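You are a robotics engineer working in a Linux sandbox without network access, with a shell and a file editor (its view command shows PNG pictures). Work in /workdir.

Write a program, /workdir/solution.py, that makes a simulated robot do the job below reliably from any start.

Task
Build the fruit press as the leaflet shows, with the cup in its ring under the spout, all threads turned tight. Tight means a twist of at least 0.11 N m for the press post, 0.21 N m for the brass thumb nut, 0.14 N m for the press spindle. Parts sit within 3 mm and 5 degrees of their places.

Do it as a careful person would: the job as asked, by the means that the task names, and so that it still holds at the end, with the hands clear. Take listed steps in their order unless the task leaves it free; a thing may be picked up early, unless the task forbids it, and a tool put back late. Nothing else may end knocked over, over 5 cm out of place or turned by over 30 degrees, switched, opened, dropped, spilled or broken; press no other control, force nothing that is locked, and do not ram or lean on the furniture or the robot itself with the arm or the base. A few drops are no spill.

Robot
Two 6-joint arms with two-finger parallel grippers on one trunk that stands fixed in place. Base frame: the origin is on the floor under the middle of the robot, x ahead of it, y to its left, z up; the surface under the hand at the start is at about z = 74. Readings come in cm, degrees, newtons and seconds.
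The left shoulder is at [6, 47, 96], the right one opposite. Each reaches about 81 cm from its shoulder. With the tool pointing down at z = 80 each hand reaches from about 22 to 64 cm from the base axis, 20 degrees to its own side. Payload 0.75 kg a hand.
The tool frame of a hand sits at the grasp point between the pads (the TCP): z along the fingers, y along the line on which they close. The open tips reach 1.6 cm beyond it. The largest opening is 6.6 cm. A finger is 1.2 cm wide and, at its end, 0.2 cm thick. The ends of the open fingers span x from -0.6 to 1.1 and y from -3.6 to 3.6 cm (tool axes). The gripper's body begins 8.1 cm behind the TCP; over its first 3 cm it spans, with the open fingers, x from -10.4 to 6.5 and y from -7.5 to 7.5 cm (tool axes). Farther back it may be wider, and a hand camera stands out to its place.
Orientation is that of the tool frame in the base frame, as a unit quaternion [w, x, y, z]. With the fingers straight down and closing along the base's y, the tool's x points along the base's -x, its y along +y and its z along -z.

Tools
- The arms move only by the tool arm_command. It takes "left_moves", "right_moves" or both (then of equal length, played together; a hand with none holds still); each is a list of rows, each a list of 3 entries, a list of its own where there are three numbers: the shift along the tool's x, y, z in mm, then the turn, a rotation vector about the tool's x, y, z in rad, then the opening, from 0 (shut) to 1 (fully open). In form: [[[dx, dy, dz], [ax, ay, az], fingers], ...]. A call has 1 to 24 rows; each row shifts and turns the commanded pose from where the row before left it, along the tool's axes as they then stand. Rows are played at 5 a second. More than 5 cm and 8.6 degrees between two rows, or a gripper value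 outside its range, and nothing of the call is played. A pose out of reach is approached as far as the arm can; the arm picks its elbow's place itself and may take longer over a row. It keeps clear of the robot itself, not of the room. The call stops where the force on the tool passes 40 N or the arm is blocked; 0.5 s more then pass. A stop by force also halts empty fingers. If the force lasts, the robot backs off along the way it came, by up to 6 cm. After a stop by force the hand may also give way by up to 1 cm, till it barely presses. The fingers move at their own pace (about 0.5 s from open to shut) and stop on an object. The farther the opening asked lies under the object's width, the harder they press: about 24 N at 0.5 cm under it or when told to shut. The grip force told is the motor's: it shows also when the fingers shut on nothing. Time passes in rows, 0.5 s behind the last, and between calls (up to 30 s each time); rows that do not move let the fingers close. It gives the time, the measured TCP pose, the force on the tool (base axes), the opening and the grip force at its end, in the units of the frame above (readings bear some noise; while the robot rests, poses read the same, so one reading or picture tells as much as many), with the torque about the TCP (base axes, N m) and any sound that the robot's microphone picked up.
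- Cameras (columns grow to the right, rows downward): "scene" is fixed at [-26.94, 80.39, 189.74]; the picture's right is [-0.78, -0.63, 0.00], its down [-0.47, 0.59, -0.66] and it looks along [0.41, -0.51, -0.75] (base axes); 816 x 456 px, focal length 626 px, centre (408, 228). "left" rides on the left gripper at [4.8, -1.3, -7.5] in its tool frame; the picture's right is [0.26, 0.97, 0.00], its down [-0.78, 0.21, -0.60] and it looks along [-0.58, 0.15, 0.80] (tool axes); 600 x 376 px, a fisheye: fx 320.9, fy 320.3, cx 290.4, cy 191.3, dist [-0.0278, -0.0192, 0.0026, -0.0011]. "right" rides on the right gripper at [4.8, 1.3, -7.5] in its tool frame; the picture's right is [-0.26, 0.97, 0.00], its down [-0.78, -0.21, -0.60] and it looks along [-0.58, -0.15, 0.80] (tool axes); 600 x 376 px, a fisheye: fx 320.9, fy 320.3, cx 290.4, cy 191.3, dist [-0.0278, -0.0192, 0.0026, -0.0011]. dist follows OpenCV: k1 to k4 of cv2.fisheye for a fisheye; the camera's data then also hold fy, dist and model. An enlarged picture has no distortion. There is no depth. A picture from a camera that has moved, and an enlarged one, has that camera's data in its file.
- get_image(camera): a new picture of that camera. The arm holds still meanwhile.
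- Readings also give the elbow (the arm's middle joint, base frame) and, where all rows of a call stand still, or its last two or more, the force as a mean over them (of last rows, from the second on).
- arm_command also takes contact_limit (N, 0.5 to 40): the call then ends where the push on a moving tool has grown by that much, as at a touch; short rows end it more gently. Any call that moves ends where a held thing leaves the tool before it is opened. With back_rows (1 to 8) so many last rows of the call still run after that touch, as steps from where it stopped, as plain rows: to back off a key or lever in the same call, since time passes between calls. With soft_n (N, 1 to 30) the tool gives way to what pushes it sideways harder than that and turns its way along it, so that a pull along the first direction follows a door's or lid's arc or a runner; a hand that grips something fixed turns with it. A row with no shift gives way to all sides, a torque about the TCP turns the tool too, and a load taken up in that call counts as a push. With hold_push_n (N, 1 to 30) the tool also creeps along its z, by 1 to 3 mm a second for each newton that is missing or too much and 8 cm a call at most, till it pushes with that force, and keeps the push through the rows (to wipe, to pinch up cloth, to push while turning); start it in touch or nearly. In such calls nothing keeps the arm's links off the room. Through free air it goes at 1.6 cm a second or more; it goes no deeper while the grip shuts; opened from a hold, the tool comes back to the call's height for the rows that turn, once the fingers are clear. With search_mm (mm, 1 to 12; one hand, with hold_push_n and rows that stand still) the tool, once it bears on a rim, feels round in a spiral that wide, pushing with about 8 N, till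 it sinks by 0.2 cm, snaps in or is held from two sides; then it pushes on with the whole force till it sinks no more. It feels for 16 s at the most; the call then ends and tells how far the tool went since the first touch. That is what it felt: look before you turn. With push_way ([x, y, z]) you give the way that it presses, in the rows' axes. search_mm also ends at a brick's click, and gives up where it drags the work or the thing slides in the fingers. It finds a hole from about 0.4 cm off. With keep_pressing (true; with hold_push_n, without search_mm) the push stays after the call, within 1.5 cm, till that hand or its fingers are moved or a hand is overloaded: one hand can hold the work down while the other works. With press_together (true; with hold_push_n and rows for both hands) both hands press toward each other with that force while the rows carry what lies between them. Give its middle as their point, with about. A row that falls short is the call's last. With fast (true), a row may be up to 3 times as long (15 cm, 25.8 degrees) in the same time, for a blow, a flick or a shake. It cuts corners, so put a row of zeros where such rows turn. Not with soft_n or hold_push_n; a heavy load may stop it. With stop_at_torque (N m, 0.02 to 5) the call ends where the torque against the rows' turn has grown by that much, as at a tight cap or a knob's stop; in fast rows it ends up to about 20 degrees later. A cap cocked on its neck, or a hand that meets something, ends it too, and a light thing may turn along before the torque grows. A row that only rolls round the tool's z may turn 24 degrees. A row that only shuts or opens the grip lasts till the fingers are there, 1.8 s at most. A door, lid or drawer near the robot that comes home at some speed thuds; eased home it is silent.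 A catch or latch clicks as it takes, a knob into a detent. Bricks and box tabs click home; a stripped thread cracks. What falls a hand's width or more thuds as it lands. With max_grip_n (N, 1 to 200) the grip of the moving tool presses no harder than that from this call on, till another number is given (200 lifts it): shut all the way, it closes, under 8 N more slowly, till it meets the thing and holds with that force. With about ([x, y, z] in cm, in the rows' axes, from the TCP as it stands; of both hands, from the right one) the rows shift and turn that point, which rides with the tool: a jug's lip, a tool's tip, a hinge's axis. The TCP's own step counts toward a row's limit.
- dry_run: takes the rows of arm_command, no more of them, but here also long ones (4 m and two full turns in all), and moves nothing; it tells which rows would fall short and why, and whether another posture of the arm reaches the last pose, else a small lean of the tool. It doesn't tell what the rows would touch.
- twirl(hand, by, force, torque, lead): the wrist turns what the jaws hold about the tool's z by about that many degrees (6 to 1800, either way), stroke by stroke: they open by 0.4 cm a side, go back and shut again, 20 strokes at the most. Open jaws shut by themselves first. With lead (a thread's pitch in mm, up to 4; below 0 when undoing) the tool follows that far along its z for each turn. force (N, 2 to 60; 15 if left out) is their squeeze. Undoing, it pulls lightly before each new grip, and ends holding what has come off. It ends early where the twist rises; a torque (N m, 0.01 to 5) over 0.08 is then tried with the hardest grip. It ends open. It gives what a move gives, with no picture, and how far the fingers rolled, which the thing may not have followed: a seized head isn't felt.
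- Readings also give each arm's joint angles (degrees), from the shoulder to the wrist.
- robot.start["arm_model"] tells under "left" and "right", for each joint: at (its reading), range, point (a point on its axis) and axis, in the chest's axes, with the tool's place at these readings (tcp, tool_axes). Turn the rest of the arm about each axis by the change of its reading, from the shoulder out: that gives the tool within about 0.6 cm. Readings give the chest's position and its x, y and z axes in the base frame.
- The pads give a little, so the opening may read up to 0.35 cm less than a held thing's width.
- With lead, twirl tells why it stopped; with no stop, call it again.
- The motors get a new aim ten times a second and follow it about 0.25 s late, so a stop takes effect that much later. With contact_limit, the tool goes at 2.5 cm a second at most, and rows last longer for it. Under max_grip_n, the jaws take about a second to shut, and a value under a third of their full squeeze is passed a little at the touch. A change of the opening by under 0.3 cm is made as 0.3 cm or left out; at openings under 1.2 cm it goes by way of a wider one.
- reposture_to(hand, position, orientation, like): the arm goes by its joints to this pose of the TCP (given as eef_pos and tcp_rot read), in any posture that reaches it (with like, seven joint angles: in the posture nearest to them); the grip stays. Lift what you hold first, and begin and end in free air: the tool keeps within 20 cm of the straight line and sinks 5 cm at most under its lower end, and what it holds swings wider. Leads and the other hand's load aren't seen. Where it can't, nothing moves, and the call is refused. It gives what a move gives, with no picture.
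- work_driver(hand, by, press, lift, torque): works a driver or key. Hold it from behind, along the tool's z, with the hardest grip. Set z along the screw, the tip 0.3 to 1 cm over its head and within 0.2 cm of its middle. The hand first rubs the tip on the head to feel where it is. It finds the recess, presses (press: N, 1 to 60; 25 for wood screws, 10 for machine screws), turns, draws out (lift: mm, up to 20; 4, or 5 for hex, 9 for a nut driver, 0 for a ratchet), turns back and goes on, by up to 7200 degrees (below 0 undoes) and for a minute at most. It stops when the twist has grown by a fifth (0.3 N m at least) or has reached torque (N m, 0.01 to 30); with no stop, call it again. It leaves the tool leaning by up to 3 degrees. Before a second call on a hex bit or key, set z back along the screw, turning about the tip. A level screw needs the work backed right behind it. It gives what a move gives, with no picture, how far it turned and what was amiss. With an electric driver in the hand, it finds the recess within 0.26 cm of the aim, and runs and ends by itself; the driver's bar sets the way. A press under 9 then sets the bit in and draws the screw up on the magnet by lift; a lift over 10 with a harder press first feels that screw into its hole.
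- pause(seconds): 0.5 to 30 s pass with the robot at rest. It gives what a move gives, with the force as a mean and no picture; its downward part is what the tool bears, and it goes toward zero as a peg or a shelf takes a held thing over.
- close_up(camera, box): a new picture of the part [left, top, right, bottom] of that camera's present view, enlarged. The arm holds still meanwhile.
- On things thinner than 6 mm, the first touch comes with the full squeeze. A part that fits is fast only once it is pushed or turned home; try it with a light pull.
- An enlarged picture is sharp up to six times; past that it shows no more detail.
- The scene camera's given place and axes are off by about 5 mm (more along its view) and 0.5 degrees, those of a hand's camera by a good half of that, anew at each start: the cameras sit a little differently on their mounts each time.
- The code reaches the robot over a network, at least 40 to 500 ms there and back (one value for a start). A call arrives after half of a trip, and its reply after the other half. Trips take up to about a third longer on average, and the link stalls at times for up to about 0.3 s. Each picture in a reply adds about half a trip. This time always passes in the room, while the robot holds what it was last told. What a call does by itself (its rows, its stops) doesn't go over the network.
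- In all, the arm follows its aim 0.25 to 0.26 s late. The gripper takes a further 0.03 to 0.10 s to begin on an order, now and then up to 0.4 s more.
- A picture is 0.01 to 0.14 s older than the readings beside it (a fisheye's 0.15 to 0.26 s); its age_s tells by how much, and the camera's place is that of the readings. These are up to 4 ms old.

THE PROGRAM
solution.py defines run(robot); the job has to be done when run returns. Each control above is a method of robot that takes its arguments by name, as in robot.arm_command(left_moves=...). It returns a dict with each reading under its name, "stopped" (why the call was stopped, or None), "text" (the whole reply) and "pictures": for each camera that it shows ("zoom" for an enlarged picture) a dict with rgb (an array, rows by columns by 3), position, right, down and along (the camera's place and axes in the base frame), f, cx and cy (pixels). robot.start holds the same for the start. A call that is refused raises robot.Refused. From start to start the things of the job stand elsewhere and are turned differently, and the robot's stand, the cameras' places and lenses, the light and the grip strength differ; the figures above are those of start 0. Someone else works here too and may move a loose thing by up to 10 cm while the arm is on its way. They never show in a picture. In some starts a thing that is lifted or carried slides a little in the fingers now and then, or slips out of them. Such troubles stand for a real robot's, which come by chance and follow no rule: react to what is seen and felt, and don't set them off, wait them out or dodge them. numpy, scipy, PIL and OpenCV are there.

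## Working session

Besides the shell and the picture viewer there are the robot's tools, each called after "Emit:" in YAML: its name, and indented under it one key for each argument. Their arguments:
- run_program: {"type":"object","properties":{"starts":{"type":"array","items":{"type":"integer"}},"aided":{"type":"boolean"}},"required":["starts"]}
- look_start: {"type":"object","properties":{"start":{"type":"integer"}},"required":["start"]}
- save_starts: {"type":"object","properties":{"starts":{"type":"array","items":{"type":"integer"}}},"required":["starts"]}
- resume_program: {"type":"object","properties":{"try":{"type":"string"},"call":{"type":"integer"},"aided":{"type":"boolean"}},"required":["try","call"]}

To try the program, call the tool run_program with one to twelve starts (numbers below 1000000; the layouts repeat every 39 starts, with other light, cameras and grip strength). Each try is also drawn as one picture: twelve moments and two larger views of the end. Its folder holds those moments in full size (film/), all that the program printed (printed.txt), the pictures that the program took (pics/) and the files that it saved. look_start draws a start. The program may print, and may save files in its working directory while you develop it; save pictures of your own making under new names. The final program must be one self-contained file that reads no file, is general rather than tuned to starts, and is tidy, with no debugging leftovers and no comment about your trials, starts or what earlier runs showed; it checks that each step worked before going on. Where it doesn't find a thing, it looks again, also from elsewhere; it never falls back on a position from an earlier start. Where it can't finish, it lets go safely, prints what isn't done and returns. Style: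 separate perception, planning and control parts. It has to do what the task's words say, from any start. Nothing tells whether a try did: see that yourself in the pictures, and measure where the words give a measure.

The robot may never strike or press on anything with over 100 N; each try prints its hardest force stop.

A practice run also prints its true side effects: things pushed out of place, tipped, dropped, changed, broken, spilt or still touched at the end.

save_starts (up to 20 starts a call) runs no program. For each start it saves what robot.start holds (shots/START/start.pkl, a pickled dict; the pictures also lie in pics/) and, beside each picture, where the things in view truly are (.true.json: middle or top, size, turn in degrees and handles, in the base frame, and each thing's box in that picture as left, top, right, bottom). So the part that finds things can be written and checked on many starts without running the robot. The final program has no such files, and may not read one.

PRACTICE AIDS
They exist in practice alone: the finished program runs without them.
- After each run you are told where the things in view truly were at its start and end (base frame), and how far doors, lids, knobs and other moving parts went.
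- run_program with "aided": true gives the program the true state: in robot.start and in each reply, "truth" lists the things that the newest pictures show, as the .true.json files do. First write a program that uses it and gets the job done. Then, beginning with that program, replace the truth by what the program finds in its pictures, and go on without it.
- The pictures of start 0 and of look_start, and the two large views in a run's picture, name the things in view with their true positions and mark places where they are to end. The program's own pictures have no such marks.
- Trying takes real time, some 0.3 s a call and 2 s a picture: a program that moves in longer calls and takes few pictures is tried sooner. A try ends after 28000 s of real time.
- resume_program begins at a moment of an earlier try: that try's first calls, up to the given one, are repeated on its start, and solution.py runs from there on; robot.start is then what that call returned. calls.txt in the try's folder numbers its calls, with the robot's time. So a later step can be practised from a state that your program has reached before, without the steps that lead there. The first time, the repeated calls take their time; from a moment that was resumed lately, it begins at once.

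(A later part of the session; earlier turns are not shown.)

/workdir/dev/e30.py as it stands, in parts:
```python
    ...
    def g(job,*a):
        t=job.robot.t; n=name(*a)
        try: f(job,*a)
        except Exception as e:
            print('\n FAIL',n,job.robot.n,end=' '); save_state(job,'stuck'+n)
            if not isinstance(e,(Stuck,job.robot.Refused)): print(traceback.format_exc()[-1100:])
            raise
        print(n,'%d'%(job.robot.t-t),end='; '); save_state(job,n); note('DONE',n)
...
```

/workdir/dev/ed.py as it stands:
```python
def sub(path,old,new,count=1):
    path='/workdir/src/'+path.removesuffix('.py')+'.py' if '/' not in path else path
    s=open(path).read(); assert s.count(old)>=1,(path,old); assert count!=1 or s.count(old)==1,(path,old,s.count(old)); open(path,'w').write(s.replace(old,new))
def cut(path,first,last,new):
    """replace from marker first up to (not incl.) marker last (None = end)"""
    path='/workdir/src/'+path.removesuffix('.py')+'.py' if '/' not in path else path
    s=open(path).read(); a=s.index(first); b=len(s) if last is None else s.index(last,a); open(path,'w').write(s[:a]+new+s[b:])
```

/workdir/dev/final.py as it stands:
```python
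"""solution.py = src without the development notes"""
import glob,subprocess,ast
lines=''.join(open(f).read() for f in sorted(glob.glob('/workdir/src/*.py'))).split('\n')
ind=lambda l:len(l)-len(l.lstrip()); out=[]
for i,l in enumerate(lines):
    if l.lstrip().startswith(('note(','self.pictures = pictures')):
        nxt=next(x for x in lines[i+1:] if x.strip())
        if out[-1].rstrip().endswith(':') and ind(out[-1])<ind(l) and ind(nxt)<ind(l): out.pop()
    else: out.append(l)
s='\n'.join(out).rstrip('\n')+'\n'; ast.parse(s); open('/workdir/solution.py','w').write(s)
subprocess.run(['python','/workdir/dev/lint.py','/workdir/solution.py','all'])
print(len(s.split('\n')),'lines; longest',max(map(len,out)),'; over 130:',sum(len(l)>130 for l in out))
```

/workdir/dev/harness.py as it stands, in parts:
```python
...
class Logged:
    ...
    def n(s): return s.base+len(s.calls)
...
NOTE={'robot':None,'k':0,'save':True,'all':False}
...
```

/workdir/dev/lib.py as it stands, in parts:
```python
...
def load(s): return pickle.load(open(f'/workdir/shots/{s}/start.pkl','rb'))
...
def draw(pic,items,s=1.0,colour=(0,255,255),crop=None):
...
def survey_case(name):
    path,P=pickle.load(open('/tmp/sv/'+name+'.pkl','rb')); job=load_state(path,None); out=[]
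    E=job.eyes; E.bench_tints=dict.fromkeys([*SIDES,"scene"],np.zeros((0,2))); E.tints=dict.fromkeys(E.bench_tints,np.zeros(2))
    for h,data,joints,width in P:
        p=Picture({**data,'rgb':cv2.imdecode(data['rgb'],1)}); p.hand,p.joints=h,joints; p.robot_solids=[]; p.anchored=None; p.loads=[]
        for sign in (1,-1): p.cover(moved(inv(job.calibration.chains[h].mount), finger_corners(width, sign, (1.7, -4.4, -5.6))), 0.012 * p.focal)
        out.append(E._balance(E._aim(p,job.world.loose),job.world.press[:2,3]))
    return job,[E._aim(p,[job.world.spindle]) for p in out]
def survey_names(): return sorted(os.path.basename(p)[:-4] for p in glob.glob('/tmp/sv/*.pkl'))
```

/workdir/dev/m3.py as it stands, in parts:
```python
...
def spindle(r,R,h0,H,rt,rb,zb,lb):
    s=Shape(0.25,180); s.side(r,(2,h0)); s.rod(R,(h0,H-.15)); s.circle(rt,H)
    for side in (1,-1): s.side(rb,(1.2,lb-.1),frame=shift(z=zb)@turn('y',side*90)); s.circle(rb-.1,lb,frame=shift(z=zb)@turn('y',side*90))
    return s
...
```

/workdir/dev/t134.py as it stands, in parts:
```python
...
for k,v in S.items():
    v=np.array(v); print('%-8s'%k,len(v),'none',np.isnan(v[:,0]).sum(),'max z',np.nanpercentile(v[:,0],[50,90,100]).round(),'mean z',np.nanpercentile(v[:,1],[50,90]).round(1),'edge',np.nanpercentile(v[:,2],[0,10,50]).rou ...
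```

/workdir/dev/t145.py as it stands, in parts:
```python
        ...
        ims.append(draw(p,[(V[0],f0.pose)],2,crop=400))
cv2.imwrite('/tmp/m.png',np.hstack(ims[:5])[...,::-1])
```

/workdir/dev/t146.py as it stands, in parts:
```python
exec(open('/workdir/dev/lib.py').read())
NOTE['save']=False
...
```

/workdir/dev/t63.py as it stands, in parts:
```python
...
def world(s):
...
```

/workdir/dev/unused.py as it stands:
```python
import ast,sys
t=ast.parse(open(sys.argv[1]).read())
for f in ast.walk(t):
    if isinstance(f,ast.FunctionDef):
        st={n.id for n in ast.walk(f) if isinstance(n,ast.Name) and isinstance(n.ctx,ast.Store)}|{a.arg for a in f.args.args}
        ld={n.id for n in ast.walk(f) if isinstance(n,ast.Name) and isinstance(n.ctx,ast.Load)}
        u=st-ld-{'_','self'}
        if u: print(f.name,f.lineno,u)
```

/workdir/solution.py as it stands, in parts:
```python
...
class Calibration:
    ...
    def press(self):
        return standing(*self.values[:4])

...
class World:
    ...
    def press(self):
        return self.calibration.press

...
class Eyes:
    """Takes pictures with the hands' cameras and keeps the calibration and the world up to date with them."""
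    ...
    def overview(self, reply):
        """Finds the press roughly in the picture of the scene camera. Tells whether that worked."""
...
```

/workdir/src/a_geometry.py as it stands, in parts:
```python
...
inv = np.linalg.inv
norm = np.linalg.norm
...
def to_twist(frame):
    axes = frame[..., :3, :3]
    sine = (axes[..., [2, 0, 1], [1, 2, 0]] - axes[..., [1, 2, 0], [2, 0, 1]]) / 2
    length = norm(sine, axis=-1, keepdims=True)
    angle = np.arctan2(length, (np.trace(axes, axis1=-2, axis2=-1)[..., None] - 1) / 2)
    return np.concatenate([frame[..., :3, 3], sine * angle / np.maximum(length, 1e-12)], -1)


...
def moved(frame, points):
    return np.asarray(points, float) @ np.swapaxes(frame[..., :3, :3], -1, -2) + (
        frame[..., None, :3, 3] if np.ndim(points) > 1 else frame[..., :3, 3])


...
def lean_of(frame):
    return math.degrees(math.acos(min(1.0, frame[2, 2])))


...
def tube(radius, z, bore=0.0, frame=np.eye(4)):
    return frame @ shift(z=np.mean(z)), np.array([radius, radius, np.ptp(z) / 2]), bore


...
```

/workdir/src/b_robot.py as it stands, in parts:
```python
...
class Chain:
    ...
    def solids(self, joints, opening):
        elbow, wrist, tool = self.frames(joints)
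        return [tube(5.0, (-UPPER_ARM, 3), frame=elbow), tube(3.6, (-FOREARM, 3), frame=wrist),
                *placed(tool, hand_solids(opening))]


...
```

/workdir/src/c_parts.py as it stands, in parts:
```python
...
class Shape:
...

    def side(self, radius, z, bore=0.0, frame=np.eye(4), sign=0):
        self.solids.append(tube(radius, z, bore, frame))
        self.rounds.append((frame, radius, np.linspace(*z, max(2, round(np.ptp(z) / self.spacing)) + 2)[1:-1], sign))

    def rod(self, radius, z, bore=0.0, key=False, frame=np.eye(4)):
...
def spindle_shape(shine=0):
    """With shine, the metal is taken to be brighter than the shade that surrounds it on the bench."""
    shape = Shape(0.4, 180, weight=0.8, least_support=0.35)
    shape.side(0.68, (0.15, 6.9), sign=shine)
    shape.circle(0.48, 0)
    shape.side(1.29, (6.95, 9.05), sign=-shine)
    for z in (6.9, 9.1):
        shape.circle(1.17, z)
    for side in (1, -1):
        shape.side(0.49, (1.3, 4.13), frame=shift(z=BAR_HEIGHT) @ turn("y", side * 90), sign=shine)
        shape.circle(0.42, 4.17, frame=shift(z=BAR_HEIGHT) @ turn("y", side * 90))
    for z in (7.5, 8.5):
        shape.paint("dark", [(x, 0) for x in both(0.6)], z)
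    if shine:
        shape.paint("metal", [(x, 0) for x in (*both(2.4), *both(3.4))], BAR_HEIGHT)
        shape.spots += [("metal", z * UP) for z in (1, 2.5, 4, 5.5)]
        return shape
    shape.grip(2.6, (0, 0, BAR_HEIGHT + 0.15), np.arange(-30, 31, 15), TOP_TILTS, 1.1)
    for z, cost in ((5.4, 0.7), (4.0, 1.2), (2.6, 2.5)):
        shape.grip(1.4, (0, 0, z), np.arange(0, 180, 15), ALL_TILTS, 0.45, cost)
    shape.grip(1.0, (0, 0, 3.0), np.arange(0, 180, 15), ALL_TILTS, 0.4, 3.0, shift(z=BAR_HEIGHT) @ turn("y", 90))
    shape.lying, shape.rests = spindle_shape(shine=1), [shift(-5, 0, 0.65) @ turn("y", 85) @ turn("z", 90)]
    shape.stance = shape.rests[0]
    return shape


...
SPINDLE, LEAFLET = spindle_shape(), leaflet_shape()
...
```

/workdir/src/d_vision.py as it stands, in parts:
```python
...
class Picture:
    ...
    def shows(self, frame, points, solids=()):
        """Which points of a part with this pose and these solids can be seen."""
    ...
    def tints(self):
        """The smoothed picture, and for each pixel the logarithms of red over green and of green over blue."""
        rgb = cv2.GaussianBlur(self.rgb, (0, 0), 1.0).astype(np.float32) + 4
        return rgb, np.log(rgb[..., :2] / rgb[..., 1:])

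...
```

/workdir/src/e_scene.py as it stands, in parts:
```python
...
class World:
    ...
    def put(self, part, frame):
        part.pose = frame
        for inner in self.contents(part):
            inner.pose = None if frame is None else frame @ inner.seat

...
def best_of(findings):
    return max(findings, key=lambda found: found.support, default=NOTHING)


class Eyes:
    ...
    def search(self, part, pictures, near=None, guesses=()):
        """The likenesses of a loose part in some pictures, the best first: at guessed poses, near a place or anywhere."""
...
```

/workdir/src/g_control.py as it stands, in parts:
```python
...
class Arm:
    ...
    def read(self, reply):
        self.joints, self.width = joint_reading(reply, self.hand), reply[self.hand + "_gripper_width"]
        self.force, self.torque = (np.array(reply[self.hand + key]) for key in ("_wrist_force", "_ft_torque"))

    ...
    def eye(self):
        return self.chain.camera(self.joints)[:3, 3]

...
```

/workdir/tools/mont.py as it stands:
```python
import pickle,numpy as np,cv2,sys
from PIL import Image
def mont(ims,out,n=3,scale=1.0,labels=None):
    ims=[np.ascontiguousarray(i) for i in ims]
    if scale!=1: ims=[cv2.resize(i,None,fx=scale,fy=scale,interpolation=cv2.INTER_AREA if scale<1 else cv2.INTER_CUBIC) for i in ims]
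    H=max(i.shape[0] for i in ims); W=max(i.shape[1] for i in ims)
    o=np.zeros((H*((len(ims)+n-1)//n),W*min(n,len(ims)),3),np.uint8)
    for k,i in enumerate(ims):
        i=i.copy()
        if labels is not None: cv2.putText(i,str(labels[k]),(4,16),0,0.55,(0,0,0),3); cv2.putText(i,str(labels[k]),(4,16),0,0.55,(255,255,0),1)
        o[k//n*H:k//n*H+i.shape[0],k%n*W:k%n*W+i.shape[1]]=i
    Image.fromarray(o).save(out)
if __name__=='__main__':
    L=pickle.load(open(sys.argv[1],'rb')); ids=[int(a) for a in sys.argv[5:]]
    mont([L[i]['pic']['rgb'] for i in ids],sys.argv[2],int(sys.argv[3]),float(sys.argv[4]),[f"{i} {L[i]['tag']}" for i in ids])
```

```bash
cd /workdir; export OMP_NUM_THREADS=1 OPENBLAS_NUM_THREADS=1; cat > dev/t147.py <<'E'
exec(open('/workdir/dev/lib.py').read())
NOTE['save']=False
k=int(sys.argv[1]); names=[n for n in survey_names() if n[:3] in ('048','046')][::-1][:int(sys.argv[2])]
names=['044_start161','042_start152']+names
for name in names[k::2]:
    job,P=survey_case(name); W=job.world; P=P[:10]; W.surveyed=False; t0=time.time()
    was={p:p.pose for p in W.loose}; out=[]
    for p in W.loose: W.put(p,None)
    for p in W.loose:
        if p is W.leaflet: W.put(p,was[p]); continue
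        F=job.eyes.search(p,P); f=best_of(F)
        d=-1 if was[p] is None else norm(moved(f.pose,p.shape.middle)-moved(was[p],p.shape.middle))
        other=max([g.support for g in F if norm(moved(g.pose,p.shape.middle)-moved(f.pose,p.shape.middle))>4],default=0)
        out.append('%s %.2f/%.2f%s'%(p.name[:5],f.support,other,'' if 0<=d<0.6 else ' !%.1f'%d))
        W.put(p,was[p])
    print(name[4:],'|'.join(out),'%.0fs'%(time.time()-t0),flush=True)
E
(timeout 420 python dev/t147.py 0 20 > /tmp/a0.txt 2>&1 & timeout 420 python dev/t147.py 1 20 > /tmp/a1.txt 2>&1; wait); cat /tmp/a0.txt /tmp/a1.txt | sort
```

```text
                                         ^^^^^^^^^^^
    F=job.eyes.search(p,P); f=best_of(F)
    for doubt in (UPRIGHT, LEANING)[:1 + part.fallen]:
  File "/workdir/dev/t147.py", line 11, in <module>
  File "/workdir/src/e_scene.py", line 391, in search
AttributeError: 'Part' object has no attribute 'fallen'
Traceback (most recent call last):
start161 stave 0.68/0.55|post  0.62/0.13|hoop 0.59/0.00|ram 0.77/0.11|yoke 0.79/0.10|cup 0.64/0.43|spind 0.58/0.20 !0.6 21s
start252 stave 0.68/0.56|post  0.65/0.08|hoop 0.69/0.00|ram 0.77/0.32|yoke 0.75/0.11|cup 0.85/0.27|spind 0.53/0.34 20s
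start263 stave 0.72/0.56|post  0.71/0.12|hoop 0.68/0.00|ram 0.73/0.04|yoke 0.74/0.13|cup 0.71/0.33|spind 0.56/0.24 20s
start266 stave 0.67/0.56|post  0.53/0.00|hoop 0.56/0.00|ram 0.78/0.11|yoke 0.69/0.00|cup 0.69/0.00|spind 0.52/0.36 19s
start271 stave 0.74/0.63|post  0.73/0.18|hoop 0.69/0.00|ram 0.73/0.27|yoke 0.81/0.15|cup 0.70/0.34|spind 0.62/0.28 20s
start274 stave 0.68/0.54|post  0.54/0.00|hoop 0.66/0.00|ram 0.67/0.16|yoke 0.81/0.14|cup 0.69/0.37|spind 0.59/0.35 20s
start279 stave 0.70/0.56|post  0.72/0.20|hoop 0.65/0.00|ram 0.76/0.24|yoke 0.76/0.10|cup 0.65/0.20|spind 0.50/0.45 !-1.0 19s
start284 stave 0.74/0.60|post  0.73/0.14|hoop 0.70/0.00|ram 0.76/0.11|yoke 0.73/0.16|cup 0.77/0.25|spind 0.55/0.40 24s
start292 stave 0.77/0.64|post  0.71/0.06|hoop 0.70/0.00|ram 0.75/0.21|yoke 0.77/0.09|cup 0.86/0.32|spind 0.58/0.27 21s
start297 stave 0.75/0.59|post  0.54/0.12|hoop 0.56/0.00|ram 0.76/0.23|yoke 0.69/0.13|cup 0.68/0.24|spind 0.53/0.36 !-1.0 22s
start309 stave 0.72/0.61|post  0.60/0.20|hoop 0.56/0.00|ram 0.68/0.21|yoke 0.74/0.20|cup 0.59/0.22|spind 0.49/0.25 !1.5 20s
```

```bash
cd /workdir; export OMP_NUM_THREADS=1 OPENBLAS_NUM_THREADS=1; grep -i "spindle" runs/048_start309/notes.txt | head -4; grep -A1 "search spindle" runs/048_start309/notes.txt | tail -1; sed -i "s/names=\['044_start161','042_start152'\]+names/names=['044_start161','045_start225']+names/" dev/t147.py; cat > dev/t148.py <<'E'
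exec(open('/workdir/dev/lib.py').read())
NOTE['save']=False
job,P=survey_case('048_start309'); W=job.world; was=W.spindle.pose; W.surveyed=False; W.put(W.spindle,None)
print(moved(was,SPINDLE.middle),lean_of(was))
for f in job.eyes.search(W.spindle,P): print(f.support,f.share,moved(f.pose,SPINDLE.middle),lean_of(f.pose),to_twist(inv(was)@f.pose)*[1,1,1,57,57,57])
E
(timeout 420 python dev/t147.py 1 20 > /tmp/a1.txt 2>&1 & python dev/t148.py; wait); cat /tmp/a1.txt | sort
```

```text
[72] search spindle supports=[0.07 0.49]
[865] loose spindle supports=[0.37 0.41] counts=[112. 123.] err=[ 0.41 -1.1   0.2  -4.09 -3.75 -4.72] lean=90.08
[865] pick spindle right cost=2.41 gap=0.55 width=1.40 at=[0.04 0.14 5.43] tilt=10.65
[867] locate spindle support=0.53 colour=1 seen=101 err=[-0.39  0.04  0.11  0.1   2.79  0.88]
[72] found at=[ 31.69 -41.77  76.23] yaw=-25.54 lean=93.16
[ 29.78 -45.94  75.97] 93.1641879465459
0.4861165278903023 1.8636363636363635 [ 29.8  -46.37  74.53] 85.39180779311198 [ -0.38  -2.02   0.5   -7.67   1.14 -14.23]
0.24713369171228938 4.318181818181818 [ 52.17 -25.67  74.86] 84.07613488611855 [  14.76   -7.53  -21.68  -18.05 -105.84  -16.38]
0.212511211889004 3.909090909090909 [ 49.04 -33.6   74.93] 90.71194271099637 [ 15.32  -6.75 -16.34 -11.6  -66.01 -12.33]
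0.07929367724047948 2.484848484848485 [ 37.67 -23.54  79.1 ] 1.4087448826352202 [ -2.95  -2.02 -18.88 -45.55  90.99  68.13]
start225 stave 0.66/0.55|post  0.66/0.15|hoop 0.69/0.00|ram 0.77/0.12|yoke 0.81/0.16|cup 0.68/0.34|spind 0.55/0.47 21s
start249 stave 0.77/0.60|post  0.44/0.15|hoop 0.59/0.00|ram 0.74/0.17|yoke 0.77/0.12|cup 0.73/0.00|spind 0.58/0.31 20s
start261 stave 0.78/0.60|post  0.52/0.00|hoop 0.57/0.00|ram 0.81/0.19|yoke 0.68/0.07|cup 0.71/0.31|spind 0.49/0.35 18s
start264 stave 0.73/0.58|post  0.70/0.15|hoop 0.70/0.00|ram 0.70/0.09|yoke 0.86/0.08|cup 0.70/0.25|spind 0.54/0.24 20s
start267 stave 0.75/0.61|post  0.56/0.16|hoop 0.65/0.00|ram 0.72/0.24|yoke 0.76/0.13|cup 0.72/0.35|spind 0.55/0.49 21s
start273 stave 0.77/0.59|post  0.55/0.11|hoop 0.67/0.00|ram 0.78/0.22|yoke 0.77/0.19|cup 0.84/0.27|spind 0.54/0.25 19s
start276 stave 0.73/0.59|post  0.55/0.11|hoop 0.54/0.00|ram 0.80/0.19|yoke 0.57/0.14|cup 0.62/0.42|spind 0.48/0.34 19s
start281 stave 0.71/0.57|post  0.60/0.16|hoop 0.49/0.00|ram 0.73/0.13|yoke 0.77/0.13|cup 0.66/0.25|spind 0.49/0.38 22s
start290 stave 0.78/0.61|post  0.61/0.09|hoop 0.63/0.00|ram 0.78/0.18|yoke 0.77/0.13|cup 0.48/0.28|spind 0.51/0.32 !0.7 22s
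start295 stave 0.77/0.65|post  0.61/0.21|hoop 0.68/0.00|ram 0.72/0.10|yoke 0.83/0.03|cup 0.77/0.16|spind 0.65/0.22 22s
start298 stave 0.65/0.55|post  0.70/0.18|hoop 0.67/0.00|ram 0.68/0.11|yoke 0.83/0.13|cup 0.68/0.29|spind 0.48/0.40 20s
```

```bash
cd /workdir; export OMP_NUM_THREADS=1 OPENBLAS_NUM_THREADS=1; cat > dev/t148.py <<'E'
exec(open('/workdir/dev/lib.py').read())
NOTE['save']=False
ims=[]
for name in sys.argv[1:]:
    job,P=survey_case(name); W=job.world; W.surveyed=False; W.put(W.spindle,None); P=P[:10]
    F=job.eyes.search(W.spindle,P)
    for f in F[:3]: print(name,'%.2f %.2f'%(f.support,f.share),moved(f.pose,SPINDLE.middle),'%.0f'%lean_of(f.pose))
    f=next(g for g in F if norm(moved(g.pose,SPINDLE.middle)-moved(F[0].pose,SPINDLE.middle))>4)
    p=max(P,key=lambda p:p.shows(f.pose,SPINDLE.edges[:,:3]).sum())
    ims.append(draw(p,[(SPINDLE,f.pose)],1.5,crop=400))
cv2.imwrite('/tmp/m.png',np.hstack(ims)[...,::-1])
E
python dev/t148.py 048_start279 045_start225 046_start267 048_start284 048_start298
```

```text
048_start279 0.50 2.12 [ 38.51 -51.42  74.27] 86
048_start279 0.45 2.27 [ 42.89 -50.5   74.95] 79
048_start279 0.29 2.77 [ 41.32 -30.16  79.03] 1
045_start225 0.55 7.86 [66.66 11.24 74.87] 84
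045_start225 0.47 7.29 [65.46 18.37 74.98] 92
045_start225 0.18 5.83 [ 60.33 -14.91  74.94] 82
046_start267 0.55 4.36 [38.78 -0.11 74.4 ] 92
046_start267 0.51 4.91 [38.62 -0.08 75.72] 90
046_start267 0.49 4.11 [33.18 -4.19 74.84] 93
048_start284 0.55 2.70 [ 49.9  -44.67  74.45] 82
048_start284 0.40 2.21 [ 53.52 -47.35  75.33] 90
048_start284 0.25 5.95 [ 70.13 -23.59  74.7 ] 86
048_start298 0.48 3.32 [26.98  9.78 74.94] 93
048_start298 0.40 2.80 [28.86 16.73 75.11] 90
048_start298 0.27 5.41 [ 58.6  -17.94  74.99] 86
```

View /tmp/m.png

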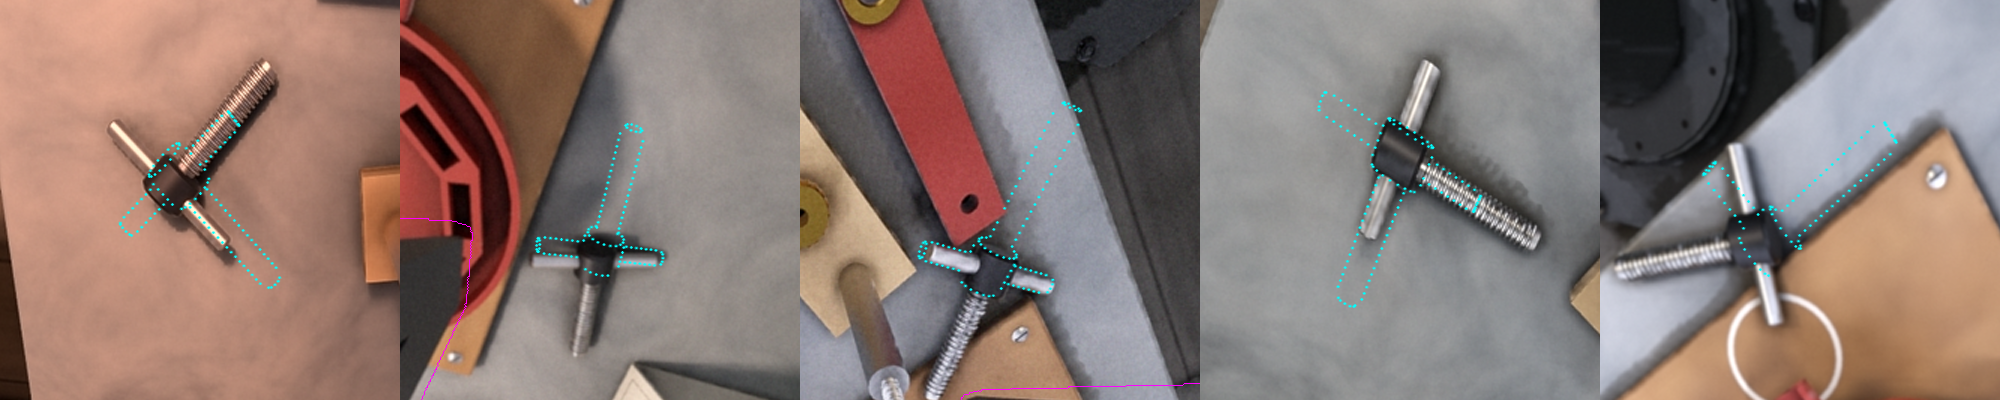

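```bash
cd /workdir; export OMP_NUM_THREADS=1 OPENBLAS_NUM_THREADS=1; cat > /tmp/ed4.py <<'E'
exec(open('/workdir/dev/ed.py').read())
sub('c_parts','''    def side(self, radius, z, bore=0.0, frame=np.eye(4), sign=0):
        self.solids.append(tube(radius, z, bore, frame))
        self.rounds.append((frame, radius, np.linspace(*z, max(2, round(np.ptp(z) / self.spacing)) + 2)[1:-1], sign))
''','''    def side(self, radius, z, bore=0.0, frame=np.eye(4), sign=0, density=1):
        self.solids.append(tube(radius, z, bore, frame))
        self.rounds.append((frame, radius, np.linspace(*z, max(2, round(density * np.ptp(z) / self.spacing)) + 2)[1:-1], sign))
''')
sub('c_parts','shape.side(0.68, (0.15, 6.9), sign=shine)','shape.side(0.68, (0.15, 6.9), sign=shine, density=1 + shine)')
E
python /tmp/ed4.py; cat > dev/t149.py <<'E'
exec(open('/workdir/dev/lib.py').read())
NOTE['save']=False
k=int(sys.argv[1]); names=[n for n in survey_names() if n[:3] in ('048','046','045','044')][::-1]
for name in names[k::2]:
    job,P=survey_case(name); W=job.world; P=P[:10]; W.surveyed=False; p=W.spindle; was=p.pose; W.put(p,None)
    F=job.eyes.search(p,P); f=best_of(F)
    d=-1 if was is None else norm(moved(f.pose,p.shape.middle)-moved(was,p.shape.middle))
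    other=max([g.support for g in F if norm(moved(g.pose,p.shape.middle)-moved(f.pose,p.shape.middle))>2.5],default=0)
    print(name[9:],'%.2f/%.2f%s;'%(f.support,other,'' if 0<=d<0.6 else ' !%.1f'%d),end=' ',flush=True)
E
(timeout 420 python dev/t149.py 0 > /tmp/a0.txt 2>&1 & timeout 420 python dev/t149.py 1 > /tmp/a1.txt 2>&1; wait); cat /tmp/a0.txt /tmp/a1.txt
```

```text
309 0.49/0.25; 297 0.50/0.17 !-1.0; 292 0.52/0.43; 284 0.52/0.28; 279 0.53/0.29 !-1.0; 274 0.57/0.35; 271 0.57/0.29; 266 0.51/0.35; 263 0.51/0.24; 252 0.52/0.23; 248 0.43/0.16; 245 0.45/0.16; 233 0.50/0.22; 229 0.61/0.27; 225 0.51/0.23; 221 0.63/0.29; 209 0.48/0.23; 204 0.48/0.25; 192 0.47/0.25; 180 0.44/0.26; 175 0.47/0.26; 168 0.49/0.23; 162 0.51/0.26; 156 0.48/0.21; 298 0.48/0.32 !0.8; 295 0.65/0.23; 290 0.50/0.26 !0.7; 281 0.44/0.26; 276 0.45/0.34; 273 0.49/0.20; 267 0.55/0.27; 264 0.52/0.27; 261 0.49/0.18; 249 0.54/0.24; 247 0.48/0.38 !1.3; 243 0.49/0.18; 230 0.49/0.36 !1.3; 226 0.48/0.37; 223 0.49/0.30; 211 0.66/0.24; 206 0.55/0.24; 200 0.50/0.22; 182 0.66/0.24; 178 0.67/0.29; 173 0.49/0.25; 166 0.56/0.28; 161 0.55/0.17 !0.9; 127 0.64/0.27; 
```

```bash
cd /workdir; export OMP_NUM_THREADS=1 OPENBLAS_NUM_THREADS=1; python dev/final.py | tail -5; python dev/unused.py solution.py | tail; grep -n "note(\|pickle\|open(\|truth\|#" solution.py | grep -v "====" | cut -c1-170; python - <<'E'
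import pickle,time
ns={}; exec(open('/workdir/solution.py').read(),ns)
class R: pass
for s in (0,3,24):
    r=R(); r.start=pickle.load(open(f'/workdir/shots/{s}/start.pkl','rb')); j=ns['Job'](r); t=time.time()
    print(j.eyes.overview(r.start), j.world.press[:2,3].round(1), j.eyes.tints['scene'].round(2), round(time.time()-t,1))
E
```

```text
unused local ends in crank_home 2682
unused globals ['run']
unused methods []
unused attrs []
2781 lines; longest 152 ; over 130: 24
14:# Geometry
187:# The robot's build
318:# The parts, each in a frame at the middle of its underside
361:# The cost of a grip that serves only to take up a part that has fallen over.
713:# How a round part is held for turning. A thread: turns from its first to its end, cm a turn, N m when tight, and how
714:# far above its end a tight part may be seen.
778:# The leaflet's steps, in its order.
785:# Perception: from pictures to poses
1117:# Perception: what is where
1265:# The support at which a part counts as found, and at which a likeness is worth a closer look.
1268:# How far a load may be from where the fingers took it, ever wider: its slide, its lean toward a pad and its swing.
1518:# Planning: free paths, viewpoints and grasps
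1936:# Control
1939:# The torque (N cm) that bends each joint by a degree: under a light load, and in a hard push.
2174:# The job
2179:# How far a part may be from where it was left.
2183:# Rounds of the first look: where, from the press, each hand's camera looks on its own side, where the scene's camera
2184:# looks, and the least support of a finding that is followed up.
True [40.8 10.4] [-0.01  0.  ] 0.5
True [41.2 -0.7] [0.09 0.13] 0.5
False [54.2 10.9] [-0.03 -0.01] 0.5
```

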